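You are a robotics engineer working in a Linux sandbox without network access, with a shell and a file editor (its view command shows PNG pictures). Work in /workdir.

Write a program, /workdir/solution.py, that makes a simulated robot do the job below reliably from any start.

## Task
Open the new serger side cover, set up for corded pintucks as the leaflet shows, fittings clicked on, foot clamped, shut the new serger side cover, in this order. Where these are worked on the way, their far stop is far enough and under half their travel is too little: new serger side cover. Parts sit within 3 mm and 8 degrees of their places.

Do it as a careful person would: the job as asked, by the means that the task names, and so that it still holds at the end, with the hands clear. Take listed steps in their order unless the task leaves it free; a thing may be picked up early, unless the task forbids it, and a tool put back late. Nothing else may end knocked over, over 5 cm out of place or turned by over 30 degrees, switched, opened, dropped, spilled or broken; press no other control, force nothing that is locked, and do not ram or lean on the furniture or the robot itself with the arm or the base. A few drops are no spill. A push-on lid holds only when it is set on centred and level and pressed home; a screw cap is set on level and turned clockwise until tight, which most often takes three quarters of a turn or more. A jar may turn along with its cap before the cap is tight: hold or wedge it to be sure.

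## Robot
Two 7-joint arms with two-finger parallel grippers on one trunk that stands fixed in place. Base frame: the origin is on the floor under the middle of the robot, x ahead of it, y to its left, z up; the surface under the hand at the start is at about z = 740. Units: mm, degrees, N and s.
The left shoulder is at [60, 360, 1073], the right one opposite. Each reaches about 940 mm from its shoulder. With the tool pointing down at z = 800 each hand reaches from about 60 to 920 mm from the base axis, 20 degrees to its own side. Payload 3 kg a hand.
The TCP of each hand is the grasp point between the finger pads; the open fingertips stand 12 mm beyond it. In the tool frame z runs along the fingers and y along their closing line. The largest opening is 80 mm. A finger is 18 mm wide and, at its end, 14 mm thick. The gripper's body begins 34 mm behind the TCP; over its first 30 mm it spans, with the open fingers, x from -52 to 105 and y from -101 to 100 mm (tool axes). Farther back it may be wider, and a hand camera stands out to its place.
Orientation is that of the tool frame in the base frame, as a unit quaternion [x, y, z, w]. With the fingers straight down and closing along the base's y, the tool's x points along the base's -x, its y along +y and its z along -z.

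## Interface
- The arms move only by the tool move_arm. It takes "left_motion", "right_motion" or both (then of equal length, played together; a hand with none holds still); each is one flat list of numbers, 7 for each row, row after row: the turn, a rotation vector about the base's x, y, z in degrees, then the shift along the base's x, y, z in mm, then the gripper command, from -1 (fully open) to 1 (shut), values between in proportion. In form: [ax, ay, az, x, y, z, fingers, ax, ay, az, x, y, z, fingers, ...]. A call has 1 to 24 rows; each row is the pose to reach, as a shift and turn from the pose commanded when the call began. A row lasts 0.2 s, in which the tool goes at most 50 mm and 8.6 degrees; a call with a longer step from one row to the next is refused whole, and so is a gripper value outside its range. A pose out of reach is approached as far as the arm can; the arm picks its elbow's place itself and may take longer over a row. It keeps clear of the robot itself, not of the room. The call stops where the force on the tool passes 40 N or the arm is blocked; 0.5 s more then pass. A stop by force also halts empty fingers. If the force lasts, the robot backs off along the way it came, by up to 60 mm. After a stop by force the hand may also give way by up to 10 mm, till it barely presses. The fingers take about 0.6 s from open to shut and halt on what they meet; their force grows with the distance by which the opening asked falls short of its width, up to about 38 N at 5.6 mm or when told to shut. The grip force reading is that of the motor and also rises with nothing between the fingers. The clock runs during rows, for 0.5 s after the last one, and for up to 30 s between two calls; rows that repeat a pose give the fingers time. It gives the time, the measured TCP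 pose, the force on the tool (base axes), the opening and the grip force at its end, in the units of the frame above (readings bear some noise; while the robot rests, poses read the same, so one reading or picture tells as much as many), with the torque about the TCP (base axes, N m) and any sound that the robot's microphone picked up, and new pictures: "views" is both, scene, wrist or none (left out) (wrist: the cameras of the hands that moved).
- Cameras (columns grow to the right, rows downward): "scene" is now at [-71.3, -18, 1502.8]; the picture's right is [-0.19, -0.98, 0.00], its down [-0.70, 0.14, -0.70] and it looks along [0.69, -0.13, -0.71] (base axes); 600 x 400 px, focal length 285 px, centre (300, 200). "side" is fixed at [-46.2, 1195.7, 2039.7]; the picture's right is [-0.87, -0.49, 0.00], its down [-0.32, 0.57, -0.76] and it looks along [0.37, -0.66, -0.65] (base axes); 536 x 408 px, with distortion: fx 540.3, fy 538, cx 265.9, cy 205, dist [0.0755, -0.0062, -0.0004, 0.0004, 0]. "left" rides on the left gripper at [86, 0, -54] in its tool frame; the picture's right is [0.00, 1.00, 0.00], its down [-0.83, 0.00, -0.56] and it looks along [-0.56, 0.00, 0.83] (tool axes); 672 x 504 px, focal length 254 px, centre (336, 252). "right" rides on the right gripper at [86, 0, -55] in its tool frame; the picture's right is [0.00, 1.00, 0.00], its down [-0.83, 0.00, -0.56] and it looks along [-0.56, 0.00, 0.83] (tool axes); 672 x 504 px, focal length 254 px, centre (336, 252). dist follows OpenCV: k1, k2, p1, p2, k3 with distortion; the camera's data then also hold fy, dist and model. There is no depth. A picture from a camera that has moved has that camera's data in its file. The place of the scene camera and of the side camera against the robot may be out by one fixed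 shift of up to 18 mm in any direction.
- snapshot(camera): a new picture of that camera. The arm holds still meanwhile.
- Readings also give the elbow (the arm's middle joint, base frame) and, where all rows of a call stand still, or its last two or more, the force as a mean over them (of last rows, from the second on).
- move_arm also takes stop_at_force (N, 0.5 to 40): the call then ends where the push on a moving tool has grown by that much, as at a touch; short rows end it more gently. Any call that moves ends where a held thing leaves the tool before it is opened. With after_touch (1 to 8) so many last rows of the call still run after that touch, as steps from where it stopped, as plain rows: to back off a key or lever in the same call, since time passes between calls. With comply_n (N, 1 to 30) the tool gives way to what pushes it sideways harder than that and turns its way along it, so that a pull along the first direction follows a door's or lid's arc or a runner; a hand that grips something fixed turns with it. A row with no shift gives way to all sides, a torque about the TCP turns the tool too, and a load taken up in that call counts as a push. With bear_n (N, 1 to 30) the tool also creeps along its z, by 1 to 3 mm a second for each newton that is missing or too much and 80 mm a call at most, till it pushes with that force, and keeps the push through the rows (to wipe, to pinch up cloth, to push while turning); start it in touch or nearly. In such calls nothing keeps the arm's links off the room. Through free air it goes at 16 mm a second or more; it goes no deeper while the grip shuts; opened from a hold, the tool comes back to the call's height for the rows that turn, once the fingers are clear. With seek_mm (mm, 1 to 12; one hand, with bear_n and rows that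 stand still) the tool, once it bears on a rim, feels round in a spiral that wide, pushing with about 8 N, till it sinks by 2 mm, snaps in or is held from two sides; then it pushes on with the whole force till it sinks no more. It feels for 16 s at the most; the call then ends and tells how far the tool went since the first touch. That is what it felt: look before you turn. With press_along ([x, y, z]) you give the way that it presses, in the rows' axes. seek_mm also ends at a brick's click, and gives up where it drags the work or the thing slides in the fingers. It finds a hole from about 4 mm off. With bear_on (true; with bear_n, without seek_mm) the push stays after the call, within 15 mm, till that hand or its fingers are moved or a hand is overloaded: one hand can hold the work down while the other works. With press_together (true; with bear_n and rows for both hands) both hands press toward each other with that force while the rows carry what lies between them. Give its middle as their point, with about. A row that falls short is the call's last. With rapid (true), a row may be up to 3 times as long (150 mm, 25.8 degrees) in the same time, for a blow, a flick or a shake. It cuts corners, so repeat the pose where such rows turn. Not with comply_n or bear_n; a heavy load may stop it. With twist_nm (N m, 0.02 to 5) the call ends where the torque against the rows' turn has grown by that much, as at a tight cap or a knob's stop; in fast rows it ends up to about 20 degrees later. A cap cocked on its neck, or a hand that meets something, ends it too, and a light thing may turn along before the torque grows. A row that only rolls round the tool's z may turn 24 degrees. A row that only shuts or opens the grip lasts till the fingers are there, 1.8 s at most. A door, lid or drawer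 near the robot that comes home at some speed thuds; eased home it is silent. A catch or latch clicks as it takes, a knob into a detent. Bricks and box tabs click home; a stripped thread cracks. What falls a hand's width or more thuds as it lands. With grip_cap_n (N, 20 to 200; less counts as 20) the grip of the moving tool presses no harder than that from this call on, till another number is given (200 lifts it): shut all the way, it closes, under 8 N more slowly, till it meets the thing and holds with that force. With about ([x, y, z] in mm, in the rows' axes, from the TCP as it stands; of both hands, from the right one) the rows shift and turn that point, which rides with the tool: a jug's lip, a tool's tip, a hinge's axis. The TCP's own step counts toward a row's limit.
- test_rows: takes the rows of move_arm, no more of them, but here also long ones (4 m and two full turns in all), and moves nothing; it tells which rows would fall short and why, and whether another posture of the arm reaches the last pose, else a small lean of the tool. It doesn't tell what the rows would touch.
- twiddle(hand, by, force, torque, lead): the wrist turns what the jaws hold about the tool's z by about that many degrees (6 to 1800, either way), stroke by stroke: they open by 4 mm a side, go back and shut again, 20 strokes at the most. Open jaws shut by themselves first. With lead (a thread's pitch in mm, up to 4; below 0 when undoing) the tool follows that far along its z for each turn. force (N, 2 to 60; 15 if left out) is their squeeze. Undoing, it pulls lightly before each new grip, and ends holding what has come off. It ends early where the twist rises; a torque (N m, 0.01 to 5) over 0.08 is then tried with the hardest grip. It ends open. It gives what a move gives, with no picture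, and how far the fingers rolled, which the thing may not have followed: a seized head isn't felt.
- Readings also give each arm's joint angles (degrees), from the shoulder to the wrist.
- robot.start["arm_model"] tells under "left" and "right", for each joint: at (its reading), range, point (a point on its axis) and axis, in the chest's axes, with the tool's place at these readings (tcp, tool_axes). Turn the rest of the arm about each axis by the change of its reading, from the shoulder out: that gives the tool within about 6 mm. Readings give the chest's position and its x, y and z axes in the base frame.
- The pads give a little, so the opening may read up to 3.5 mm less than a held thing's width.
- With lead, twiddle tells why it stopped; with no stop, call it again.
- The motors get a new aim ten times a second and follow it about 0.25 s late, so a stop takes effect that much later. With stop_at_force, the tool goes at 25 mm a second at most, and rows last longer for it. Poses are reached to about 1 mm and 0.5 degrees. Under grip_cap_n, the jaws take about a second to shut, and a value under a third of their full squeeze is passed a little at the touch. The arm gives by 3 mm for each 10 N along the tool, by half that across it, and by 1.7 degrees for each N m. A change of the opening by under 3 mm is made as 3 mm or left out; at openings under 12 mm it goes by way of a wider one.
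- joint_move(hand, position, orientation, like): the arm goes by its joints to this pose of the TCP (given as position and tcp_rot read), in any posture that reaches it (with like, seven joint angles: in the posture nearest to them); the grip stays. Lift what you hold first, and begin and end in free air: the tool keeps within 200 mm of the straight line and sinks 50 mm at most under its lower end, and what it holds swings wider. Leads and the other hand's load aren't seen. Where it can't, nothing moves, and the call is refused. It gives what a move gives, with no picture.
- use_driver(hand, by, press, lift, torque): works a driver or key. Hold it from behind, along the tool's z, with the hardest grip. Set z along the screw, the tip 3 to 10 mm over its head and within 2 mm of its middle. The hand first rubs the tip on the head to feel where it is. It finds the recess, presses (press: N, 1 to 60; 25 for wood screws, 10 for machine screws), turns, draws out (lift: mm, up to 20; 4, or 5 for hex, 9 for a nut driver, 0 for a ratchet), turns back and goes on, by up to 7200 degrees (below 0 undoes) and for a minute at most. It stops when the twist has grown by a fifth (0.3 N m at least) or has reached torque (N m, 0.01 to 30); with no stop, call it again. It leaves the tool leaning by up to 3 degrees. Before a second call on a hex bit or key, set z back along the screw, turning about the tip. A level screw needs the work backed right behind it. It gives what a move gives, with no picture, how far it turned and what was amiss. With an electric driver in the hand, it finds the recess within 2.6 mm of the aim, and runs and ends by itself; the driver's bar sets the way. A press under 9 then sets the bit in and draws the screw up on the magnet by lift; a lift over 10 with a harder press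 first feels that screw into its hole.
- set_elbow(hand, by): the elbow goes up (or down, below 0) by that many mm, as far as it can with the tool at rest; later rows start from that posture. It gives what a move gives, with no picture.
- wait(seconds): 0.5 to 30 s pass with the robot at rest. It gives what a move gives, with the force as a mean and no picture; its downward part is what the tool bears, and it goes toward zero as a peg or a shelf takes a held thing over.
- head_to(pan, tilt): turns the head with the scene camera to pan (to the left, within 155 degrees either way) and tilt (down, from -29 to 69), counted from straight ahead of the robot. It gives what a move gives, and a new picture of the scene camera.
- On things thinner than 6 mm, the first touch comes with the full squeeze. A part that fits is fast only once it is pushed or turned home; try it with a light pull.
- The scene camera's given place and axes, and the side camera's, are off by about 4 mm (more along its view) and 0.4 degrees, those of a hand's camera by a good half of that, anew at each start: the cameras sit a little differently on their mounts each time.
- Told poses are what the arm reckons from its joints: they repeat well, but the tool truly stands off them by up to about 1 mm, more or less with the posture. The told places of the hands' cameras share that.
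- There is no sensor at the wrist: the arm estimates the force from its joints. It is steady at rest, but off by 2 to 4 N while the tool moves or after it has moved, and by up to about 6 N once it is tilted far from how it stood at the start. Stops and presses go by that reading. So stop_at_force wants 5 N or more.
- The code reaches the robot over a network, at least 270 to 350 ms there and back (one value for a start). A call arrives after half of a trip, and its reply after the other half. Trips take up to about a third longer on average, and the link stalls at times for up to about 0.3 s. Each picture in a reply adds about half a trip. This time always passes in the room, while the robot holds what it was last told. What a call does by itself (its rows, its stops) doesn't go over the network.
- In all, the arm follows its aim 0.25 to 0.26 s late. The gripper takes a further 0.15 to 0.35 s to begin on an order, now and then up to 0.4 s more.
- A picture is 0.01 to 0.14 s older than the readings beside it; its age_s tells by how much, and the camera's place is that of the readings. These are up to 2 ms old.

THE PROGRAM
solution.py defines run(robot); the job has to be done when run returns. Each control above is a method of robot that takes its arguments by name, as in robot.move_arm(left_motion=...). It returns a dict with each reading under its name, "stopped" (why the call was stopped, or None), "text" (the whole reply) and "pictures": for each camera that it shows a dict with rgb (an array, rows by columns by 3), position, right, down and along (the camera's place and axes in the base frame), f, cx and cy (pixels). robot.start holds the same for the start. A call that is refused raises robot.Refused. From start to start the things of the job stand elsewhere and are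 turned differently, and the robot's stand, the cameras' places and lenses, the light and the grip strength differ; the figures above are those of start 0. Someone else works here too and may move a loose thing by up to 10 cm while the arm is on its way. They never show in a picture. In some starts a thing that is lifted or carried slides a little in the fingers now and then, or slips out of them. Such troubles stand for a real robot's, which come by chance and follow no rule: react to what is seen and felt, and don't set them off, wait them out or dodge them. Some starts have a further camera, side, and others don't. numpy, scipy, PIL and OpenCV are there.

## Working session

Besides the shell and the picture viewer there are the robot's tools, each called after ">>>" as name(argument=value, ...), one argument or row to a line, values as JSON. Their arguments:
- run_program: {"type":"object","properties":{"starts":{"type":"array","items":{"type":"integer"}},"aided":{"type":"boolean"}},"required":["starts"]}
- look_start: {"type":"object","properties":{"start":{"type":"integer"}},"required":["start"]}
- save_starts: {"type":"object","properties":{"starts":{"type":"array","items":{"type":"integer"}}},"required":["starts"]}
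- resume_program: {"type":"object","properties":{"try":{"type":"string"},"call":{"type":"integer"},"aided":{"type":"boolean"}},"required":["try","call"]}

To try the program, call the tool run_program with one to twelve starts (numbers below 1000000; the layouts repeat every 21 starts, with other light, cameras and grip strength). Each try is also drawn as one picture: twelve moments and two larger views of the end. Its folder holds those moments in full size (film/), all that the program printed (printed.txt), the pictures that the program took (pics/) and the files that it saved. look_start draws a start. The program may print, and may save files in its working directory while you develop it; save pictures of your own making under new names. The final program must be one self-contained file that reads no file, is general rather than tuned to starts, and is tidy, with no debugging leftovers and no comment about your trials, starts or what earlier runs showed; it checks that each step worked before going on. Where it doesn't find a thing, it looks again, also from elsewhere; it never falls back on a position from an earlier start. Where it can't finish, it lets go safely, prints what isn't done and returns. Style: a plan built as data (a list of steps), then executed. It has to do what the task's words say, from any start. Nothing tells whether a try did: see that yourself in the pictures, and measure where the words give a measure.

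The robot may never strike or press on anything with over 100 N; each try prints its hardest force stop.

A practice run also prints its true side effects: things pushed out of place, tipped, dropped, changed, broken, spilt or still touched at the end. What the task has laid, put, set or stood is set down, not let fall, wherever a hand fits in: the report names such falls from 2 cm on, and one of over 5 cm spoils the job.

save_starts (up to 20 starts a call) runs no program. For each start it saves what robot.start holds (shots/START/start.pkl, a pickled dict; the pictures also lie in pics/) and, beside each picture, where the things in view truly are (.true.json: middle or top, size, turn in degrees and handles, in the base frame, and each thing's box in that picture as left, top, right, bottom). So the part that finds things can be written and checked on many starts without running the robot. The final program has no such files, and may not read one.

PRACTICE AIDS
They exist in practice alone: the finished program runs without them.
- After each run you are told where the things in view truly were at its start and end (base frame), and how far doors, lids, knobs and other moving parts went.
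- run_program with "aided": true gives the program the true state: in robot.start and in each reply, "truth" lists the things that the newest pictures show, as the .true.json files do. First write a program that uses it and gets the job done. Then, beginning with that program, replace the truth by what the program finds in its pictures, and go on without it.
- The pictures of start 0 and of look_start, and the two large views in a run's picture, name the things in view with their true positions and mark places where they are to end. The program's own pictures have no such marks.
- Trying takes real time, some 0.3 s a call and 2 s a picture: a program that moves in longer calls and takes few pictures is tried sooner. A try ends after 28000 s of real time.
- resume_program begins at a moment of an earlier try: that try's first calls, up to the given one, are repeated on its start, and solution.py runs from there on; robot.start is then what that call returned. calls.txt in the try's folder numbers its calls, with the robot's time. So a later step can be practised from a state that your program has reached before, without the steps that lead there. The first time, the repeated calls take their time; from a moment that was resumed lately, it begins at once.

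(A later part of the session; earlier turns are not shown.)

```bash
cd /workdir && cat src/k_job.py; cat devtail.py
```

```text
# ---------------------------------------------------------------- the steps

FOOT_READY, FOOT_SEAT = level(-60.8, -70.4, BED, -90), level(-30.1, -70.2, BED, -90)
GUIDE_READY, GUIDE_SEAT = level(-116, -118, BED, -42), level(-74.4, -66.6, 849, -90)
TOE_GRASP = placed(pointing(90, 48), vec(0, -16, 1.3), PAD_TIP)
BAR_DEPTH = 35.0


class Job(Worker):
    """Each step raises Trouble unless it has seen, felt or heard that it worked, and may then be begun anew."""

    def survey(self):
        hands = self.left, self.right
        for hand in hands:
            self.park(hand)
        views = self.look_round(*hands)
        found = calibrate(hands, views)
        missing = self.bench.find_all(views)
        if missing and missing != ["foot"]:
            raise Trouble(f"not found: {', '.join(missing)}")
        self.bench.map_clutter(views, found)

    def inspect(self, *parts):
        """Takes a close look at the foot or the guide with the left hand."""
        hand, known = self.left, next(part for part in parts if part.pose)
        self.open_to(hand, OPEN)
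        self.park(self.right)
        outlooks = (placed(pointing(azimuth, tilt), known.pose.p, (35, 0, distance))
                    for distance in (75, 120) for azimuth in (0, -45, -90) for tilt in (0, 15))
        if not any(self.try_travel(hand, outlook) for outlook in outlooks):
            raise Trouble(f"no way to look at the {known.name}")
        view, centre = hand.look(), known.pose.p
        for part in parts:
            if not (part.pose and self.bench.measure(part, [view]) or self.bench.find(part, [view], around(centre, 130, 2))):
                part.pose = None
                raise Trouble(f"the {part.name} isn't to be seen")
        return view

    def see_at_plate(self, hand, part):
        """Measures the foot or the guide against the needle plate. Returns its pose on the serger."""
        self.open_to(hand, OPEN)
        self.travel(hand, self.on_serger(-115, -70, 925, 0, 0, (0, 0, 0)))
        view = hand.look()
        self.bench.find_plate(view)
        starts = [part.pose.shifted(by * self.bench.plate.R[:, 0]) for by in (0, -3, 3, -7)]
        score, part.pose = best_fit([view], part.kind.shape, starts, (3, 3, 0, 0, 0, 4), reaches=(6, 4, 2, 1.5))
        if score < 0.55:
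            part.pose = None
            raise Trouble(f"the {part.name} isn't where it was put")
        return self.bench.plate.inverse() @ part.pose

    def bring_to_bed(self, part, grasp, opening, place):
        """Lays the foot or the guide ready on the bed."""
        hand, pose, place = self.left, part.pose @ grasp, self.bench.serger @ place
        self.open_to(hand, opening)
        self.travel(hand, pose.shifted(45 * Z), [pose])
        hand.go_exactly(hand.aim)
        self.take(hand, part, pose)
        hand.must_go(pose.shifted(45 * Z), step=10)
        goal = place @ self.hold.pose.inverse()
        self.travel(hand, goal.backed(25).shifted(5 * Z), [goal])
        self.set_down(goal, 9, 4)
        self.let_go(part.kind.gap + 10, hand.pose.backed(25).shifted(5 * Z))
        part.pose = place
        self.see_at_plate(hand, part)

    def lay_foot(self):
        foot = self.parts["foot"]
        self.inspect(*(part for part in (self.parts["guide"], foot) if part.loose))
        low = -2.0 if TABLE + 10 < foot.pose.p[2] < BED - 10 else 1.0
        self.bring_to_bed(foot, placed(pointing(90, 30), vec(0, -8, low), PAD_TIP), 34, FOOT_READY)

    def lay_guide(self):
        guide = self.parts["guide"]
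        self.inspect(guide)
        self.bring_to_bed(guide, GUIDE.grasp(3.5 * X, 0, 30), 22, GUIDE_READY)

    def cover_grasp(self, angle):
        handle = self.bench.cover_frame(angle).at((-29.5, 5.5, 83))
        return placed(pointing(self.bench.serger.yaw + 90, angle / 5 - 80), handle, (7, 0, 8))

    def swing_cover(self, angle):
        hand, start, heard = self.left, self.bench.cover, len(self.rig.sounds)
        arc = [self.cover_grasp(a) for a in np.linspace(start, angle + 3, int(abs(angle - start) / 2) + 2)]
        self.open_to(hand, 56)
        self.travel(hand, arc[0].backed(45), arc)
        with self.reaching_in(hand):
            hand.touch(arc[0], 5, 9)
            self.close_on(hand, "cover's handle", 40)
            hand.play(arc[1:] + arc[-1:])
            for beyond in range(1, -11, -2) if angle == 0 else ():
                if self.rig.heard(heard) or not hand.go(self.cover_grasp(beyond), step=1.5):
                    break
            self.bench.cover = float(min(np.arange(0, COVER_TRAVEL + 1),
                                         key=lambda a: np.linalg.norm(self.cover_grasp(a).p - hand.pose.p)))
            if hand.gap < 30 or abs(self.bench.cover - angle) > 4 or angle == 0 and not self.rig.heard(heard):
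                raise Trouble("the cover hasn't come along")
        self.bench.cover = angle

    @contextlib.contextmanager
    def by_the_toe(self, hand, pose):
        """Grips the foot's toe just over the plate, from the tool's pose for that. Gives how much higher it grips."""
        back = self.bench.serger.R @ vec(-25, 0, 15)
        self.open_to(hand, 30)
        self.travel(hand, pose.shifted(back), [pose])
        hand.go_exactly(pose.shifted(4 * Z), step=8)
        hand.touch(pose.shifted(-4 * Z), 1)
        lift = (hand.pose.p[2] - pose.p[2] + 0.3) * Z
        with self.reaching_in(hand, back):
            hand.go_exactly(pose.shifted(lift))
            self.close_on(hand, "foot", FOOT.gap)
            yield lift

    def toe_hand(self):
        return self.handiest([self.bench.serger @ place @ TOE_GRASP for place in (FOOT_READY, FOOT_SEAT)])

    def slide_foot(self):
        hand, foot, serger = self.toe_hand(), self.parts["foot"], self.bench.serger
        self.see_at_plate(hand, foot)
        pose, goal = foot.pose @ TOE_GRASP, self.bench.plate @ FOOT_SEAT @ TOE_GRASP
        for _ in range(4):
            with self.by_the_toe(hand, pose) as lift:
                if np.linalg.norm(goal.p - pose.p) > 22:
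                    hand.go_exactly(goal.shifted(lift - 20 * serger.R[:, 0]), step=2, stop_at_force=15)
                hand.go_exactly(goal.shifted(lift), step=1.5, stop_at_force=15)
            foot.pose = serger @ FOOT_SEAT
            error = FOOT_SEAT.p - self.see_at_plate(hand, foot).p
            if (np.abs(error[:2]) < (1.0, 1.1)).all():
                return
            pose, goal = goal, goal.shifted(serger.R @ (error * (1, 1, 0)))
        raise Trouble("the foot doesn't come to its place under the presser bar")

    def lever_push(self, angle, lift=0.0):
        u, _, z = Pose(LEVER_PIVOT, turn(Y, -angle)).at((-23, 0, 0))
        return self.on_serger(u - 10, 37.2, z + 8 + lift, 90, -78, (-9, 0, 12))

    def clamp_foot(self):
        hand, aside = self.left, 35 * self.bench.serger.R[:, 1]
        self.open_to(hand, 0)
        self.travel(hand, self.lever_push(0, 12).shifted(aside), [self.lever_push(0), self.lever_push(60)])
        hand.go_exactly(self.lever_push(0, 6), step=6, stop_at_force=9)
        heard = len(self.rig.sounds)
        with self.reaching_in(hand, self.lever_push(45, 6), self.lever_push(45, 8).shifted(aside)):
            hand.play([self.lever_push(angle) for angle in range(0, 41, 3)])
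            for angle in range(45, 90, 6):
                clicked = self.rig.heard(heard)
                if not hand.go(self.lever_push(angle), step=1.3) or clicked:
                    break
        if not self.rig.heard(heard):
            raise Trouble("the lever hasn't clicked down")

    def try_foot(self):
        """Tries the foot with a light pull and push, which also draws its pin into the notch if it is just beside it."""
        hand, foot = self.toe_hand(), self.parts["foot"]
        error = FOOT_SEAT.p[0] - self.see_at_plate(hand, foot).p[0]
        onward = math.copysign(1, error) * self.bench.serger.R[:, 0]
        with self.by_the_toe(hand, foot.pose @ TOE_GRASP):
            start, reached = hand.aim, []
            for by in (3, -2, 3):
                hand.go(start.shifted((abs(error) + by) * onward), step=1)
                reached.append(hand.pose.p @ onward)
            hand.go(start.shifted(abs(error) * onward), step=1)
        if np.ptp(reached) > 2.2 or np.linalg.norm((self.see_at_plate(hand, foot).p - FOOT_SEAT.p)[:2]) > 1.8:
            raise Trouble("the foot isn't held")
        foot.loose = False

    @staticmethod
    def tube_grasp(guide, height):
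        return guide @ placed(pointing(90, 40), vec(4, -1, height), PAD_TIP)

    def drop_in_guide(self):
        """Takes the guide by its tube, the only grip that has room at the pocket, and lowers it in."""
        hand, guide = self.right, self.parts["guide"]
        pose, seat = self.tube_grasp(guide.pose, 6), self.bench.plate @ GUIDE_SEAT
        self.open_to(hand, 14)
        self.travel(hand, pose.shifted(25 * Z), [pose, self.tube_grasp(seat, 16), self.tube_grasp(seat, 6)])
        hand.go_exactly(pose.shifted(12 * Z), step=8)
        hand.must_go(pose.shifted(3 * Z), step=4)
        hand.touch(pose.shifted(-4 * Z), 0.7, 5)
        height = 6.6 + hand.pose.p[2] - pose.p[2]
        with self.reaching_in(hand, pose.shifted(25 * Z)):
            if abs(height - 6.4) > 2.5:
                raise Trouble("the fingers don't come down beside the guide's tube")
            hand.go(self.tube_grasp(guide.pose, height))
            self.close_on(hand, "guide", 9.5)
            self.hold = Hold(hand, guide, pose)
        goal = self.tube_grasp(seat, height)
        hand.must_go(hand.aim.shifted(4 * Z), goal.shifted(10 * Z), step=9)
        for offset in ((0, 0), (-1.2, 0), (1.2, 0), (0, 1.2), (0, -1.2), (-2.4, 0), (2.4, 0)):
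            if self.set_down(goal.shifted(seat.R @ vec(*offset[::-1], 0)), 7) < 3.5:
                break
        self.let_go(15, hand.pose.shifted(22 * Z))

    def seat_guide(self):
        hand, guide = self.right, self.parts["guide"]
        in_pocket = np.linalg.norm((self.see_at_plate(hand, guide).p - GUIDE_SEAT.p)[:2]) < 4
        if not in_pocket:
            self.drop_in_guide()
        hand.grip(0)
        top = placed(pointing(self.bench.serger.yaw, 40), guide.pose.at((4, 0, 15.3)), PAD_TIP)
        if in_pocket:
            self.travel(hand, top.shifted(20 * Z), [top])
        if not self.press_on(hand, top):
            raise Trouble("the guide hasn't snapped in")
        guide.pose, guide.loose = self.bench.plate @ GUIDE_SEAT, False

    def mount(self, names, pin, height, snaps=False):
        """Puts one of the named parts on a pin."""
        parts = [self.parts[name] for name in names if self.parts[name].loose]
        part = None
        while part not in parts:
            part, legs = self.chooser().next_move(parts, self.bench.seat(pin, height))
            for take, leave in legs:
                snapped = self.carry(part, take, leave, snaps and leave.spot.ground[0] == f"pin {pin}")
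        if snaps and not snapped:
            raise Trouble(f"the {part.name} hasn't snapped on")
        part.loose = False

    def in_mast(self, askew, rise=0.0):
        return Spot(self.bench.serger @ level(*MAST, MAST_TOP - BAR_DEPTH, 90 + askew), ("mast",), rise)

    def bar_carry(self, masts):
        """Stances to bring the bar to one of the spots, if possible with its stem far enough off to be seen whole."""
        return self.chooser().fixed_carry(self.parts["bar"], [
            (grasp, mast) for distance in (143, 110) for mast in masts for grasp in BAR_GRASPS
            if (grasp @ HAND_CAMERA).local(BAR.low * Z)[2] > distance])

    def raise_bar(self):
        bar = self.parts["bar"]
        take, leave = self.bar_carry([self.in_mast(askew, BAR_DEPTH + 20) for askew in sorted(range(-180, 180, 20), key=abs)])
        hand, mast = take.hand, leave.spot
        self.pick(bar, take)
        self.travel(hand, leave.pose.shifted(mast.rise * Z), [leave.pose])
        sight = unit((mast.pose.p - hand.pose.at(HAND_CAMERA.p)) * (1, 1, 0))
        for offset in (*np.outer((0, 3.5, -3.5, 7, -7), sight), *np.outer((3.5, -3.5), np.cross(sight, Z))):
            self.hold.check()
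            goal = mast.pose.shifted(offset) @ self.hold.pose.inverse()
            if -4 < self.set_down(goal, mast.rise - 10, 7) < 8:
                self.let_go(BAR.opening, hand.pose.backed(45))
                return self.confirm(hand, bar, mast.pose)
            hand.must_go(goal.shifted(mast.rise * Z), step=10)
        raise Trouble("the thread bar doesn't go into the mast")

    def bar_askew(self):
        return wrapped(self.parts["bar"].located().pose.yaw - self.bench.serger.yaw - 90)

    def turn_bar(self):
        bar = self.parts["bar"]
        for _ in range(6):
            if abs(self.bar_askew()) < 3:
                return
            take, leave = self.bar_carry([self.in_mast(share * self.bar_askew()) for share in (0, 0.3, 0.55, 0.75)])
            hand, pose = take.hand, self.approach(bar, take)
            angle = wrapped(leave.spot.pose.yaw - bar.pose.yaw)
            arc = [bar.pose @ level(0, 0, 0, part) @ bar.pose.inverse() @ pose
                   for part in np.linspace(0, angle, int(abs(angle) / 4) + 2)]
            with self.reaching_in(hand):
                hand.touch(pose, 6, 9)
                self.close_on(hand, "thread bar", BAR.gap)
                hand.play(arc + arc[-1:])
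                place = bar.pose @ level(0, 0, 0, wrapped(heading(hand.pose.R[:, 2]) - heading(pose.R[:, 2])))
            self.confirm(hand, bar, place)
        raise Trouble("the thread bar doesn't come round")

    def click_bar(self):
        hand, bar = self.right, self.parts["bar"]
        crown = bar.located().pose.at((0, 0, 177))
        tops = (placed(pointing(azimuth + 180, tilt), crown, (-9, 0, 12))
                for tilt in (-50, -65, -35) for azimuth in self.bench.serger.yaw + vec(0, 20, 40, -20))
        self.open_to(hand, 0)
        top = next((top for top in tops if self.try_travel(hand, top.shifted(25 * Z), [top])), None)
        if top is None or not self.press_on(hand, top):
            raise Trouble("the thread bar hasn't snapped in")
        bar.loose = False
        self.try_travel(hand, hand.aim.backed(60))
        self.confirm(hand, bar, bar.pose)
        if abs(self.bar_askew()) > 7:
            raise Trouble("the thread bar has snapped in askew")

    def stand_clear(self):
        for hand in (self.left, self.right):
            self.park(hand)


# ---------------------------------------------------------------- the plan

HOLDERS = ("holder 1", "holder 2", "holder 3")
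PLAN = [
    ("look the table over", Job.survey),
    ("lay the foot ready on the needle plate", Job.lay_foot),
    ("lay the guide ready on the bed", Job.lay_guide),
    ("open the side cover", Job.swing_cover, COVER_TRAVEL),
    ("slide the foot under the presser bar", Job.slide_foot),
    ("clamp the foot with the lever", Job.clamp_foot),
    ("try the foot with a light pull", Job.try_foot),
    ("click the guide into its pocket", Job.seat_guide),
    ("put a cone holder on the middle pin", Job.mount, HOLDERS, 1, DECK),
    ("put a cone holder on the left pin", Job.mount, HOLDERS, 0, DECK),
    ("put a cone holder on the right pin", Job.mount, HOLDERS, 2, DECK),
    ("put the yellow cone on the middle pin", Job.mount, ["yellow cone"], 1, DECK + 4),
    ("put the orange cone on the left pin", Job.mount, ["orange cone"], 0, DECK + 4),
    ("put the blue cone on the right pin", Job.mount, ["blue cone"], 2, DECK + 4),
    ("put the cord reel on the front pin", Job.mount, ["reel"], 3, DECK),
    ("click the cap on over the reel", Job.mount, ["cap"], 3, DECK + 36, True),
    ("stand the thread bar in the mast", Job.raise_bar),
    ("turn the bar's long arm to the left", Job.turn_bar),
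    ("click the bar home", Job.click_bar),
    ("shut the side cover", Job.swing_cover, 0.0),
    ("take the hands clear", Job.stand_clear)]
TRIES = 6


def carry_out(job, title, action, *arguments):
    """Does one step, beginning anew after each trouble. False if it can't be done."""
    for attempt in range(TRIES):
        try:
            if attempt:
                job.recover()
            action(job, *arguments)
            print(f"done: {title}")
            return True
        except Trouble as trouble:
            print(f"trouble: {title}: {trouble}")
    return False


def run(robot):
    job = Job(robot)
    for number, step in enumerate(PLAN):
        if not carry_out(job, *step):
            for action in (job.recover, job.stand_clear):
                with contextlib.suppress(Trouble):
                    action()
            print("not done:", "; ".join(title for title, *_ in PLAN[number:]))
            return


# ---- dev logging
import pickle as _pickle, time as _time, traceback as _tb, builtins as _b
_LOG=open('log.txt','w');_VIEWS=[];_S={'n':0,'job':None}
def _r(x,n=1): return np.round(np.asarray(x,float),n).tolist()
def _log(*a):
    j=_S['job'];_b.print(f"[{_S['n']} t{j.rig.reply.get('time',0):.0f}]" if j else '',*a,file=_LOG,flush=True)
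def print(*a):
    _log('#####',*a)
    if not str(a[0]).startswith('done'): _b.print(f"[{_S['n']}]",*a)
def tilt_of(R): return math.degrees(math.atan2(-R[2, 0], -R[2, 2]))
Hand.azimuth=lambda self,R: self.middle + wrapped(heading(R[:, 1]) - 90.0 - self.middle)
def _loc(p):
    F=_S['job'].bench.serger
    return _r(F.local(p) if F else p)
def _pp(P):
    if P is None: return None
    F=_S['job'].bench.serger
    return f"{_loc(P.p)} yaw {wrapped(P.yaw-(F.yaw if F else 0)):.1f} lean {math.degrees(math.acos(min(1,abs(P.R[2,2])))):.1f}"
def _wrap(cls,name,post):
    f=getattr(cls,name)
    def g(self,*a,**k):
        t=_time.process_time();out=f(self,*a,**k);post(self,out,_time.process_time()-t,*a,**k);return out
    setattr(cls,name,g)
_call=Rig.call
def _c(self,control,**k):
    n=len(self.sounds);_S['n']+=1
    try: out=_call(self,control,**k)
    except Trouble as t:
        h=self.left if k.get('hand')=='left' else self.right;_log('  REFUSED',str(t)[:70],_r(h.pose.p,0),_r(h.joints,0),_r(k.get('position',0),0),_r(k.get('like',0),0));raise
    if self.halt or len(self.sounds)>n or control not in('move_arm','joint_move') or 'seek_mm' in k:
        h=self.left if 'left_motion' in k or k.get('hand')=='left' else self.right
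        _log('  call',control,h.side,_loc(h.pose.p),'F',_r(h.force),'gap',h.gap,self.sounds[n:],(self.halt or '')[:90],[l for l in out['text'].splitlines() if l.split(':')[0].split('_')[0].split()[0] not in('left','right','time','chest','head','stopped','heard')][:3] if 'seek_mm' in k else '')
    return out
Rig.call=_c
def _look(h,v,t):
    _VIEWS.append(dict(n=_S['n'],side=h.side,tool=(h.pose.p,h.pose.R),gap=h.gap,truth=h.rig.reply.get('truth')));_log('  look',h.side,_loc(h.pose.p),f'az {h.azimuth(h.pose.R):.0f} tilt {tilt_of(h.pose.R):.0f} gap {h.gap}')
_wrap(Hand,'look',_look)
_wrap(Hand,'touch',lambda h,o,t,*a,**k:_log('  touch short',_r(o),_loc(h.pose.p)))
_wrap(Hand,'press',lambda h,o,t,*a,**k:_log('  press',o,_loc(h.pose.p)))
_wrap(Hand,'grip',lambda h,o,t,*a,**k:_log('  grip',a,h.gap))
_wrap(Hand,'plan',lambda h,o,t,s,g,*a,**k:(o is None or t>2) and _log('  plan',h.side,_loc(g.p),f'az {h.azimuth(g.R):.0f} tilt {tilt_of(g.R):.0f}',o and (len(o),sum(x[2] for x in o)),f'{t:.1f}s',_r(h.joints,0)))
_wrap(Worker,'set_down',lambda w,o,t,*a,**k:_log('  set_down height',_r(o)))
_wrap(Worker,'feel_in',lambda w,o,t,*a,**k:_log('  feel_in height',_r(o)))
_wrap(Bench,'find',lambda b,o,t,p,*a,**k:_log('  find',p.name,o,_pp(p.pose),f'{t:.1f}s'))
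_wrap(Bench,'find_serger',lambda b,o,t,*a,**k:_log('  serger',b.serger and (_r(b.serger.p),_r(b.serger.yaw,2))))
_meas=Bench.measure
def _m(b,p,views,*a,**k):
    before=p.pose;o=_meas(b,p,views,*a,**k)
    import sys
    if sys._getframe(1).f_code.co_name!='review' or not o: _log('  measure',sys._getframe(1).f_code.co_name,p.name,o,_pp(p.pose),'by',_r(p.pose.p-before.p),_r(fit(views,p.kind.shape,p.pose,(0,)*6,reaches=(2,))[1],2))
    return o
Bench.measure=_m
_chk=Hold.check
def _ck(h):
    s=h.pose;_VIEWS[-1]['next_hold']=(s.p,s.R);o=_chk(h);_VIEWS[-1]['hold']=(h.part.name,s.p,s.R)
    if h.pose is not s: _log('  SLID in hand',_r(h.pose.p-s.p),_r(rotation_vector(h.pose.R@s.R.T)))
    return o
Hold.check=_ck
_wrap(Job,'see_at_plate',lambda j,o,t,h,p:_log('  at plate',p.name,_r(o.p),_r(o.yaw)))
_wrap(Chooser,'fixed_carry',lambda c,o,t,p,*a:_log('  fixed',p.name,o[0].hand.side,'grasp',_r(p.pose.local(o[0].pose.p),0),_r(o[0].pose.R[:,2]@p.pose.R,2),'to',_pp(o[1].spot.pose),_r([o[0].score,o[1].score],0),f'{t:.0f}s'))
_wrap(Bench,'find_plate',lambda b,o,t,v:_log('  plate',_pp(b.plate)))
_wrap(Chooser,'next_move',lambda c,o,t,*a:_log('  move',o[0].name,[(a.hand.side,round(tilt_of(a.pose.R)),round(a.hand.azimuth(a.pose.R)),round(a.score),_r(a.loaded,0),round(a.hand.azimuth(b.pose.R)),round(b.score),b.spot.ground[0],b.spot.short) for a,b in o[1]],f'{t:.0f}s'))
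_play=Hand.play
def _p(h,poses,**k):
    q0=h.joints;q=h.chain.follow(poses,q0);q=q[0,-1] if len(q) else None
    o=_play(h,poses,**k)
    if o and (q is None or np.abs(q-h.joints).max()>4): _log('  JOINTS',h.side,len(poses),_r(q0,0),'->',_r(h.joints,0),'model',q is not None and _r(q,0))
    return o
Hand.play=_p
_wrap(Hand,'take_route',lambda h,o,t,s,r:np.abs(h.joints-r[-1].posture).max()>4 and _log('  ROUTE END',h.side,_r(h.joints,0),'planned',_r(r[-1].posture,0)))
import zlib as _z, base64 as _b64
_RESUME=None
def _flat(x):
    if isinstance(x,Pose): return ('POSE',x.p.tolist(),x.R.tolist())
    if isinstance(x,Part): return ('PART',x.name)
    if isinstance(x,Hand): return ('HAND',x.side)
    if isinstance(x,dict): return {k:_flat(v) for k,v in x.items()}
    if type(x) in (list,tuple): return type(x)(_flat(v) for v in x)
    return x
def _unflat(x,j):
    if type(x) is tuple and x and type(x[0]) is str and x[0] in('POSE','PART','HAND'): return Pose(*x[1:]) if x[0]=='POSE' else j.parts[x[1]] if x[0]=='PART' else getattr(j,x[1])
    if isinstance(x,dict): return {k:_unflat(v,j) for k,v in x.items()}
    if type(x) in (list,tuple): return type(x)(_unflat(v,j) for v in x)
    return x
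_rel=Relief.__init__
def _ri(s,cells,heights): _rel(s,cells,heights);s.heights=heights
Relief.__init__=_ri
def _save(j,title):
    b=j.bench;pick=lambda o,*no:_flat({k:v for k,v in vars(o).items() if k not in no})
    st=dict(n=_S['n'],title=title,bench=pick(b,'parts','clutter','bare'),bare=None if b.bare is None else np.uint8(np.minimum(b.bare,255)),heights=b.clutter and np.int16(b.clutter[0].heights),
            parts={k:pick(p,'kind') for k,p in j.parts.items()},hands={h.side:_flat(dict(correction=h.correction,opening=h.opening,aim=h.aim,load=h.load)) for h in (j.left,j.right)},
            hold=j.hold and pick(j.hold,'leave'),model={k:j.rig.robot.start.get(k) for k in('arm_model','chest position','chest axes')})
    open(f"state_{_S['n']}.b64",'w').write(_b64.b64encode(_z.compress(_pickle.dumps(st))).decode())
def _restore(j,st):
    vars(j.bench).update(_unflat(st['bench'],j));j.bench.bare=None if st['bare'] is None else st['bare']*1.0
    if len(st['heights']): j.bench.clutter=[Relief(grid(*REACH,10),st['heights']*1.0)]
    for k,v in st['parts'].items(): vars(j.parts[k]).update(_unflat(v,j))
    for k,v in st['hands'].items(): vars(getattr(j,k)).update(_unflat(v,j))
    if st['hold']: j.hold=Hold.__new__(Hold);vars(j.hold).update(_unflat(st['hold'],j))
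    _S['n']=st['n']
_co=carry_out
def carry_out(job,title,*a):
    if _RESUME and not _S.get('on') and title!=_RESUME['title']: return True
    _S['on']=True;_S['title']=title;_save(job,title);return _co(job,title,*a)
_rec=Job.recover
def _rc(j,*a): _save(j,_S.get('title'));return _rec(j,*a)
Job.recover=_rc
_init=Job.__init__
def _i(self,robot):
    if _RESUME: robot.start.update({k:v for k,v in _RESUME['model'].items() if k not in robot.start})
    _init(self,robot);_S['job']=self
    if _RESUME: _restore(self,_RESUME)
Job.__init__=_i
_run=run
def run(robot):
    try: _run(robot)
    except Exception: _b.print(_tb.format_exc()[-900:]);_log(_tb.format_exc())
    j=_S['job'];F=j.bench.serger
    _pickle.dump(dict(views=_VIEWS,corr={h.side:(h.correction.p,h.correction.R) for h in (j.left,j.right)},serger=F and (F.p,F.R)),open('views.pkl','wb'))
    _b.print('calls',_S['n'],'cpu',round(_time.process_time()))
```

```bash
cd /workdir && cat src/f_mount.py; cat t_run.py ed.py lg.sh rs.sh mk.sh dev.py; ls runs | tail -30; ls runs/041_start10; ls exp
```

```text
# ---------------------------------------------------------------- how the cameras sit on the hands

PAD_EDGES = np.array([[(9, 1, 8.8), (9, 8, 8.8)], [(9, 9.35, 7), (9, 9.35, -4)],
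                      [(7, 9.35, -5.15), (-7, 9.35, -5.15)], [(-9, 1, -5.85), (-9, 8, -5.85)]])


def matches(views):
    """Pixels that show the same spots, for each pair of views that share enough of them."""
    sift, matcher = cv2.SIFT_create(1500, contrastThreshold=0.015, enable_precise_upscale=True), cv2.BFMatcher()
    features, found = [], []
    for view in views:
        spots, codes = sift.detectAndCompute(cv2.cvtColor(view.raw, cv2.COLOR_RGB2GRAY), np.uint8(view.clear))
        if len(spots) > 8:
            features.append((view, np.array([spot.pt for spot in spots]), codes))
    for (a, spots_a, codes_a), (b, spots_b, codes_b) in itertools.combinations(features, 2):
        pairs = np.array([(best.queryIdx, best.trainIdx) for best, second in matcher.knnMatch(codes_a, codes_b, k=2)
                          if best.distance < 0.75 * second.distance], int).reshape(-1, 2)
        here, there = spots_a[pairs[:, 0]], spots_b[pairs[:, 1]]
        near = np.abs(passing(a, here, b, there)) < 4
        if near.sum() >= 6 and np.linalg.norm(a.pose.p - b.pose.p) > 25:
            found.append((a, here[near], b, there[near]))
    return found


def passing(a, here, b, there):
    """By how many pixels the rays of two views miss each other."""
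    base, rays_a, rays_b = b.pose.p - a.pose.p, a.rays(here), b.rays(there)
    spread = np.sum(np.cross(base, rays_a) ** 2 + np.cross(base, rays_b) ** 2, 1)
    return a.focal * np.cross(rays_a, rays_b) @ base / np.sqrt(spread + 1e-9)


def shift_by_fingers(hand, views):
    """Where the camera sits, going by the edges of the open fingers' pads in its views."""
    own = [view for view in views if view.hand is hand]
    still = copy.copy(own[0])
    still.raw, still.clear = np.uint8(np.median([view.raw for view in own], axis=0)), np.ones_like(still.clear)
    still.pose = HAND_CAMERA @ hand.correction
    pad = PAD_EDGES + (0, still.gap / 2, 0)
    seen, shares = fit([still], Shape(edges=np.vstack([pad, pad * (1, -1, 1)])), Pose((0, 0, 0)), (5, 5, 5, 0, 0, 0),
                       reaches=(8, 4, 2, 2))
    return hand.correction.p - seen.p @ HAND_CAMERA.R if support(shares) > 0.6 else None


def calibrate(hands, views):
    """Finds how each camera sits on its hand. Returns the matches that it went by."""
    found, shifts = matches(views), [None] * len(hands)

    def misses(x):
        for hand, shift, six in zip(hands, shifts, x.reshape(-1, 6)):
            hand.correction = Pose(six[:3] if shift is None else shift, from_vector(six[3:] / 10))
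        for view in views:
            view.pose = view.told @ view.hand.correction
        return np.concatenate([x * 0.1] + [passing(*match) for match in found])
    x = np.zeros(6 * len(hands))
    for _ in range(2):
        x = least_squares(misses, x, loss="cauchy", f_scale=0.3).x
        misses(x)
        shifts = [shift_by_fingers(hand, views) for hand in hands]
    misses(x)
    return found
from t_fit import *
def load(run):
    """views of a full dev run, keyed by call number"""
    import re
    d=[x for x in glob.glob(f'/workdir/runs/{run}*') if os.path.isdir(x)][0]
    s=int(d.split('start')[1]);rig=Rig(Fake(s%21))
    P=pickle.load(open(d+'/views.pkl','rb'))
    for h in (rig.left,rig.right): h.correction=Pose(*P['corr'][h.side])
    fs=sorted(glob.glob(d+'/pics/*_left.png')+glob.glob(d+'/pics/*_right.png'))[2:]
    assert len(fs)==len(P['views']),(len(fs),len(P['views']))
    class L(dict):
        def __missing__(self,n):
            k=[i for i,v in enumerate(P['views']) if v['n']==n][0];v=P['views'][k]
            self[n]=load_view(rig,fs[k],v['gap'],Pose(*v['tool']));self[n].truth=v.get('truth');self[n].name=str(n);return self[n]
    V=L();V.ns=[v['n'] for v in P['views']]
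    return rig,V,(Pose(*P['serger']) if P['serger'] else None),s
def sub(f,a,b):
    f='/workdir/'+(f if f.endswith('.py') else [x for x in __import__('glob').glob('/workdir/src/'+f+'*')][0][9:])
    s=open(f).read();assert s.count(a)==1,(f,s.count(a),a);open(f,'w').write(s.replace(a,b))
def between(f,a,b,new):
    """replace from the start of a up to (not including) b"""
    f='/workdir/'+(f if f.endswith('.py') else [x for x in __import__('glob').glob('/workdir/src/'+f+'*')][0][9:])
    s=open(f).read();assert s.count(a)==1,(f,s.count(a),a);i=s.index(a);j=s.index(b,i+1) if b else len(s);open(f,'w').write(s[:i]+new+s[j:])
#!/bin/bash
# lg.sh RUN START [from] [to] : dev log between call numbers
awk -v a=${3:-0} -v b=${4:-99999} '{n=substr($1,2)+0; if($1!~/^\[/||(n>=a&&n<=b))print}' /workdir/runs/$1_start$2/log.txt | grep -v "ROUTE\|grip (" | uniq | awk '{k=$3 $4; if($3=="plan"&&k==p){c++; if(c>1)next} else c=0; p=k; print}' | cut -c1-${W:-180} | head -${N:-70}
#!/bin/bash
# rs.sh RUN_startS N [exp.py] : solution.py that resumes the program's state at call N
cd /workdir; (cat src/*.py devtail.py; echo "_RESUME=_pickle.loads(_z.decompress(_b64.b64decode('$(cat runs/$1/state_$2.b64)')))"; [ -n "$3" ] && cat $3) > solution.py; python -m py_compile solution.py && python -m pyflakes solution.py 2>/dev/null | head -5; wc -c solution.py
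#!/bin/bash
cd /workdir; if [ "$1" = final ]; then cat src/*.py > solution.py; else cat src/*.py devtail.py > solution.py; fi; python -m py_compile solution.py && python -m pyflakes solution.py 2>/dev/null | head; wc -l solution.py
import sys,glob,pickle,json
sys.path.insert(0,'/workdir')
def source(): return ''.join(open(f).read() for f in sorted(glob.glob('/workdir/src/*.py')))
import os
if open('/workdir/built.py').read()!=source():
    open(f'/workdir/built.{os.getpid()}','w').write(source());os.replace(f'/workdir/built.{os.getpid()}','/workdir/built.py')
from built import *
class Fake:
    class Refused(Exception):pass
    def __init__(s,n): s.start=pickle.load(open(f'/workdir/shots/{n}/start.pkl','rb'))
def things(s):
    th={}
    for f in sorted(glob.glob(f'/workdir/shots/{s}/pics/*.true.json')):
        for t in json.load(open(f))['things']: th.setdefault((t['name'],tuple(t['centre'])),t)
    return list(th.values())
def true_frame(s):
    p=[t for t in things(s) if 'side cover' in t['name']][0]['pivot'];return level(p[0],p[1],0,20)
import os
from PIL import Image
def picture(png):
    c=json.load(open(png[:-4]+'.json'));c['rgb']=np.array(Image.open(png).convert('RGB'));return c
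def load_view(rig,png,gap=80,tool=None):
    h=rig.left if png.endswith('left.png') else rig.right
    c=picture(png);h.gap=gap
    cam=Pose(c['position'],Rotation.from_matrix(np.array([c[n] for n in ('right','down','along')]).T).as_matrix())
    h.pose=tool or cam@HAND_CAMERA.inverse()
    v=View(h,c);v.name=os.path.basename(png)[:-4];return v
def survey_views(run,n=12):
    s=int(run.split('start')[1]);rig=Rig(Fake(s%21))
    fs=sorted(glob.glob(f'/workdir/runs/{run}/pics/*_left.png')+glob.glob(f'/workdir/runs/{run}/pics/*_right.png'))[:n]
    P=pickle.load(open(f'/workdir/runs/{run}/poses.pkl','rb'))
    return rig,[load_view(rig,f,p[3],Pose(p[1],p[2])) for f,p in zip(fs[2:],P)],s%21
def show(c): return np.round(np.r_[c.p,rotation_vector(c.R)],2)
def tilt_of(R): return math.degrees(math.atan2(-R[2, 0], -R[2, 2]))
Hand.azimuth=lambda self,R: self.middle + wrapped(heading(R[:, 1]) - 90.0 - self.middle)
032_start1
033_start0
033_start1
034_start0
035_start0
035_start1
036_start1
037_start1
038_start0
038_start1
038_start2
038_start3
039_start2
040_start4
040_start5
040_start6
040_start7
040_start8
040_start9
041_start10
041_start11
041_start12
041_start13
041_start14
041_start15
041_start16
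041_start17
041_start18
041_start19
041_start20
calls.txt
film
film.png
log.txt
pics
printed.txt
solution.py
state_0.b64
state_129.b64
state_140.b64
state_171.b64
state_203.b64
state_235.b64
state_244.b64
state_294.b64
state_30.b64
state_308.b64
state_341.b64
state_373.b64
state_404.b64
state_436.b64
state_466.b64
state_59.b64
state_84.b64
state_96.b64
views.pkl
b1.py
e10.py
e11.py
e12.py
e13.py
e14.py
e15.py
e16.py
e17.py
e18.py
e19.py
e5.py
e6.py
e7.py
e8.py
e9.py
foot.py
g1.py
j1.py
lib.py
state033.py
```

```bash
cd /workdir && N=60 ./lg.sh 041 10 230 345; cat runs/041_start10/printed.txt | head -40
```

```text
[232 t472]   touch short 2.9 [153.6, -258.3, 992.8]
[232 t472]   set_down height -0.2
[235 t477]   look right [153.5, -257.7, 1064.3] az 165 tilt 10 gap 37.7
[235 t477]   measure confirm holder 1 True [153.1, -258.5, 949.0] yaw 0.0 lean 0.0 by [-0.0, 0.3, 0.0] [0.9]
[235 t477] ##### done: put a cone holder on the middle pin
[235 t477]   move holder 2 [('right', 0, 55, 12, [[0.0, 0.0, 160.0]], 55, 12, 'pin 0', 0.0)] 0s
[239 t485]   look right [-155.9, -377.0, 931.8] az 55 tilt 0 gap 37.7
[241 t488]   look right [-155.9, -376.9, 837.2] az 55 tilt 0 gap 37.7
[241 t488]   measure approach holder 2 True [-155.8, -375.7, 740.0] yaw -20.0 lean 0.0 by [-0.3, 1.0, 0.0] [1.0]
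[241 t488]   measure approach holder 2 True [-155.8, -375.9, 740.0] yaw -20.0 lean 0.0 by [0.1, -0.1, 0.0] [1.0, 1.0]
[242 t491]   touch short 0.7 [-155.7, -375.3, 782.3]
[244 t496]   REFUSED what was gripped has slipped out of the fingers [450.0, -386.0, 937.0] [-1.0, -14.0, -3.0, 156.0, -1.0, 38.0, -58.0] 0.0 0.0
[244 t496] ##### trouble: put a cone holder on the left pin: what was gripped has slipped out of the fingers
[248 t503]   look left [70.6, 303.9, 1220.0] az -10 tilt 8 gap 79.9
[250 t507]   look left [-59.0, 96.0, 1199.6] az 15 tilt 22 gap 79.9
[253 t512]   look left [214.8, 145.5, 1219.8] az 20 tilt -20 gap 79.9
[256 t518]   look left [287.0, 342.5, 1199.8] az -60 tilt 10 gap 79.9
[258 t521]   look left [294.9, 190.6, 1200.0] az -105 tilt -8 gap 79.9
[263 t529]   look right [-196.8, -428.8, 1219.9] az 5 tilt 8 gap 79.6
[265 t533]   look right [-154.2, -167.0, 1199.9] az -5 tilt 22 gap 79.6
[268 t539]   look right [43.3, -441.8, 1220.4] az -30 tilt -20 gap 79.6
[270 t542]   look right [-177.5, -755.0, 1200.3] az -20 tilt 10 gap 79.6
[273 t547]   look right [-76.6, -653.2, 1200.3] az 60 tilt 10 gap 79.6
[275 t550]   look right [40.0, -567.7, 1200.1] az 105 tilt -8 gap 79.6
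[275 t550]   find holder 2 True [-136.6, -387.3, 740.0] yaw -20.0 lean 0.0 1.0s
[275 t550]   move holder 2 [('right', 0, 55, 12, [[0.0, 0.0, 160.0]], 55, 12, 'pin 0', 0.0)] 0s
[279 t558]   look right [-136.5, -387.1, 932.0] az 55 tilt 0 gap 37.1
[281 t561]   look right [-136.2, -387.3, 837.8] az 55 tilt 0 gap 37.1
[281 t561]   measure approach holder 2 True [-136.4, -386.1, 740.0] yaw -20.0 lean 0.0 by [-0.2, 1.2, 0.0] [1.0]
[281 t561]   measure approach holder 2 True [-136.4, -386.2, 740.0] yaw -20.0 lean 0.0 by [0.0, -0.1, 0.0] [0.99, 1.0]
[282 t565]   touch short 0.3 [-136.6, -386.3, 781.8]
[288 t578]   look right [153.6, -187.0, 1062.4] az 55 tilt -0 gap 26.5
[291 t585]   call move_arm right [152.9, -186.1, 990.6] F [0.5, -1.4, 0.8] gap 26.2 [] stopped in row 19 (right hand): the force on the tool changed by as much as was asked; the 
[291 t585]   touch short 2.9 [152.9, -186.1, 990.6]
[291 t585]   set_down height -0.2
[294 t591]   look right [153.2, -186.3, 1061.7] az 55 tilt -0 gap 37.4
[294 t591]   measure confirm holder 2 True [153.1, -186.1, 949.0] yaw 0.0 lean 0.0 by [-0.1, 0.6, 0.0] [0.92]
[294 t591] ##### done: put a cone holder on the left pin
[294 t591]   move holder 3 [('right', 0, 30, 12, [[0.0, 0.0, 160.0]], 25, 12, 'pin 2', 0.0)] 0s
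[298 t598]   look right [-80.7, -407.4, 932.1] az 30 tilt 0 gap 37.4
[300 t600]   look right [-80.9, -407.5, 837.6] az 30 tilt 0 gap 37.4
[300 t600]   measure approach holder 3 True [-81.0, -406.3, 740.0] yaw -20.0 lean 0.0 by [-0.2, 1.1, 0.0] [0.99]
[300 t600]   measure approach holder 3 True [-80.9, -406.3, 740.0] yaw -20.0 lean 0.0 by [0.0, -0.0, 0.0] [1.0, 0.99]
[301 t604]   touch short 0.4 [-80.8, -406.5, 781.6]
[304 t612]   REFUSED what was gripped has slipped out of the fingers [604.0, -341.0, 1026.0] [2.0, 4.0, 1.0, 121.0, -5.0, 59.0, -28.0] [652.0, -284.0, 1176.0] [-14.0, 11.0, 28.0, 9
[308 t619]   look right [147.8, -335.2, 1062.7] az 25 tilt 0 gap 0.0
[308 t619] ##### trouble: put a cone holder on the right pin: the holder 3 has slipped out of the fingers
[313 t627]   look left [70.0, 304.3, 1219.8] az -10 tilt 8 gap 79.9
[316 t632]   look left [-59.1, 96.1, 1199.9] az 15 tilt 22 gap 79.9
[319 t638]   look left [214.7, 145.1, 1220.3] az 20 tilt -20 gap 79.9
[322 t643]   look left [286.6, 342.2, 1200.1] az -60 tilt 10 gap 79.9
[324 t646]   look left [295.4, 190.2, 1199.5] az -105 tilt -8 gap 79.9
[329 t655]   look right [-196.6, -428.9, 1220.1] az 5 tilt 8 gap 79.9
[331 t658]   look right [-154.6, -167.1, 1200.6] az -5 tilt 22 gap 79.9
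[334 t664]   look right [43.2, -441.9, 1220.2] az -30 tilt -20 gap 79.9
[336 t669]   look right [-177.0, -754.8, 1200.0] az -20 tilt 10 gap 79.9
[339 t674]   look right [-76.7, -653.2, 1200.6] az 60 tilt 10 gap 79.9
[341 t678]   look right [39.3, -567.9, 1199.9] az 105 tilt -8 gap 79.9
[341 t678]   find holder 3 False None 1.4s
[341 t678]   find holder 3 False None 1.7s
[244] trouble: put a cone holder on the left pin: what was gripped has slipped out of the fingers
[308] trouble: put a cone holder on the right pin: the holder 3 has slipped out of the fingers
[341] trouble: put a cone holder on the right pin: the holder 3 isn't to be seen
[373] trouble: put a cone holder on the right pin: the holder 3 isn't to be seen
[404] trouble: put a cone holder on the right pin: the holder 3 isn't to be seen
[436] trouble: put a cone holder on the right pin: the holder 3 isn't to be seen
[466] trouble: put a cone holder on the right pin: the holder 3 isn't to be seen
[500] not done: put a cone holder on the right pin; put the yellow cone on the middle pin; put the orange cone on the left pin; put the blue cone on the right pin; put the cord reel on the front pin; click the cap on over the reel; stand the thread bar in the mast; turn the bar's long arm to the left; click the bar home; shut the side cover; take the hands clear
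calls 500 cpu 72
```

View /workdir/runs/041_start10/film.png

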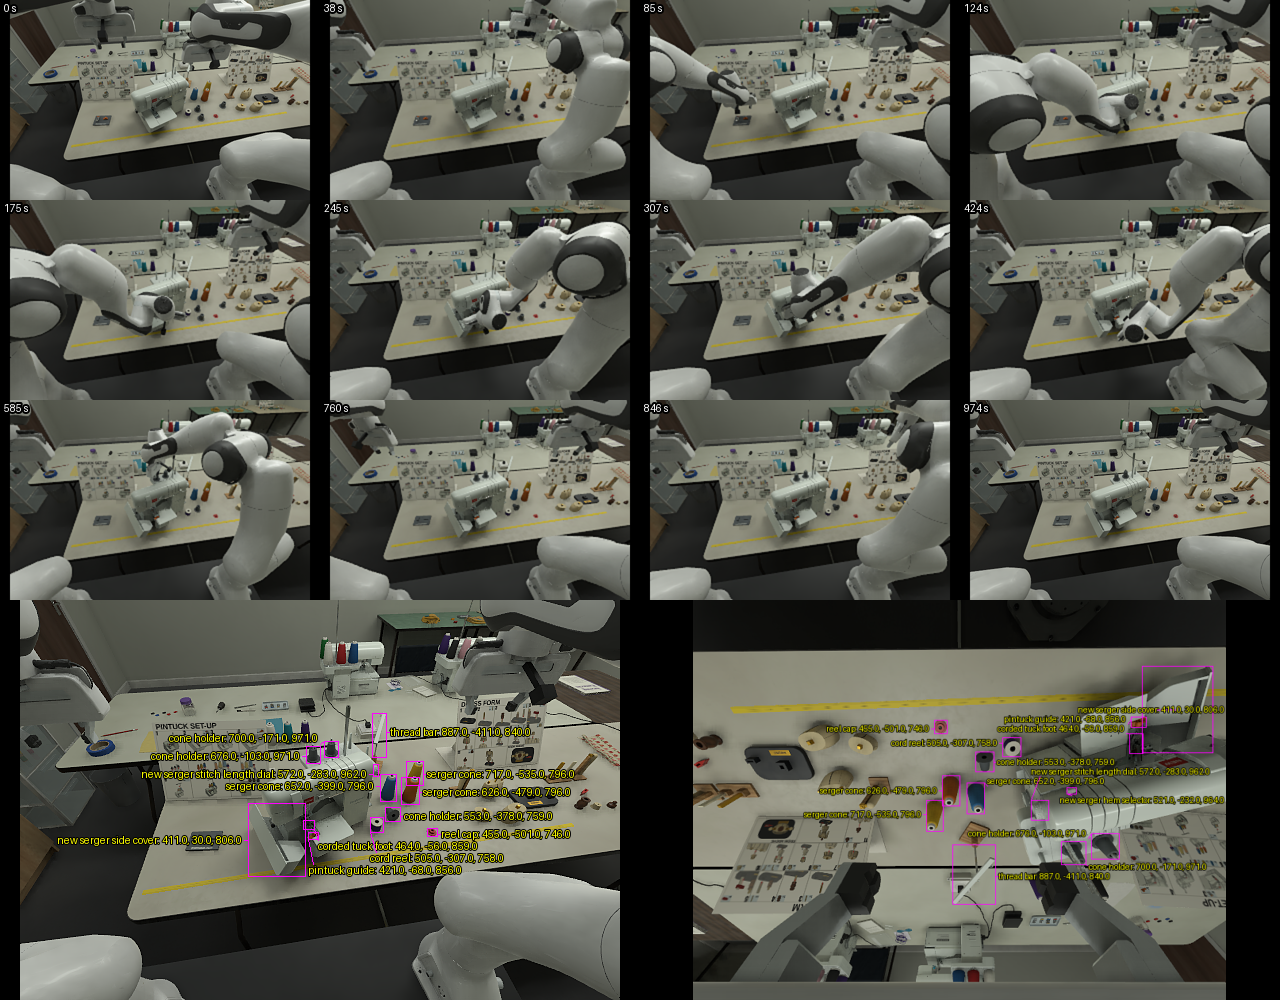

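```bash
cd /workdir && grep -h "REFUSED\|trouble" runs/04[01]_start*/log.txt | wc -l; for d in runs/03[5-9]_start* runs/04[01]_start*; do grep -H "slipped\|SLID\|left the tool\|thud" $d/log.txt | grep -v "#####" | sed 's/runs.//; s/.log.txt//' | cut -c1-170; done
```

```text
118
035_start1:[357 t743]   call joint_move right [210.3, -481.5, 1087.6] F [0.7, -1.5, 4.6] gap 0.0 ['heard: thud, thud'] stopped (right hand): the held thing left the tool;
036_start1:[8 t765]   call move_arm right [222.7, -494.5, 1042.5] F [4.5, 0.2, 0.9] gap 0.0 ['heard: thud'] stopped in row 7 (right hand): the held thing left the tool; t
037_start1:[10 t759]   call move_arm right [241.2, -501.9, 982.1] F [1.6, -0.3, -0.9] gap 0.0 ['heard: thud'] stopped in row 8 (right hand): the held thing left the tool;
037_start1:[11 t760]   call move_arm right [241.2, -501.9, 982.2] F [1.6, -0.2, -1.4] gap 0.0 ['heard: thud']  
038_start0:[324 t681]   call move_arm right [-23.3, -489.8, 909.5] F [-0.4, -0.7, -1.5] gap 0.0 [] stopped in row 7 (right hand): the held thing left the tool; the comman
038_start3:[233 t498]   SLID in hand [-0.9, 0.1, 3.6] [-0.0, 1.0, -0.0]
038_start3:[353 t752]   SLID in hand [5.6, -5.7, -0.8] [3.8, -1.2, 0.1]
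038_start3:[356 t758]   call move_arm right [104.5, -369.9, 1287.2] F [2.0, 0.2, 2.4] gap 0.0 ['heard: thud'] stopped in row 11 (right hand): the held thing left the tool
040_start6:[240 t480]   SLID in hand [0.3, 0.3, 5.4] [-0.2, -0.5, 0.1]
040_start8:[260 t511]   SLID in hand [-0.5, -0.0, 10.5] [0.1, 0.1, 0.0]
040_start8:[280 t553]   SLID in hand [-0.6, 0.4, 7.8] [-0.1, 0.5, 0.0]
041_start10:[244 t496]   REFUSED what was gripped has slipped out of the fingers [450.0, -386.0, 937.0] [-1.0, -14.0, -3.0, 156.0, -1.0, 38.0, -58.0] 0.0 0.0
041_start10:[304 t612]   REFUSED what was gripped has slipped out of the fingers [604.0, -341.0, 1026.0] [2.0, 4.0, 1.0, 121.0, -5.0, 59.0, -28.0] [652.0, -284.0, 1176.0]
041_start11:[403 t831]   SLID in hand [-0.9, -0.0, 0.1] [0.0, 0.0, 0.0]
041_start13:[459 t931]   SLID in hand [-1.9, 0.0, 1.6] [0.0, 0.0, 0.0]
041_start14:[319 t657]   REFUSED what was gripped has slipped out of the fingers [519.0, -114.0, 1116.0] [21.0, -17.0, 5.0, 139.0, 28.0, 34.0, -49.0] [519.0, -114.0, 1117
041_start15:[433 t879]   SLID in hand [-0.7, -0.0, -0.7] [0.0, 0.0, 0.0]
041_start16:[319 t675]   REFUSED what was gripped has slipped out of the fingers [590.0, -341.0, 976.0] [5.0, 4.0, -3.0, 128.0, -2.0, 48.0, -41.0] [691.0, -190.0, 1162.0]
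041_start16:[403 t839]   REFUSED what was gripped has slipped out of the fingers [744.0, -224.0, 1106.0] [6.0, 27.0, 6.0, 76.0, -2.0, 77.0, -43.0] [718.0, -140.0, 1194.0]
041_start17:[361 t740]   SLID in hand [-0.5, 0.0, -0.4] [0.0, 0.0, 0.0]
041_start18:[208 t421]   SLID in hand [1.5, 0.5, 11.0] [-0.3, -3.1, 0.1]
041_start18:[388 t796]   SLID in hand [-1.4, -0.0, 1.4] [0.0, 0.0, 0.0]
041_start20:[380 t788]   SLID in hand [-1.9, -0.0, -0.1] [0.0, 0.0, 0.0]
```

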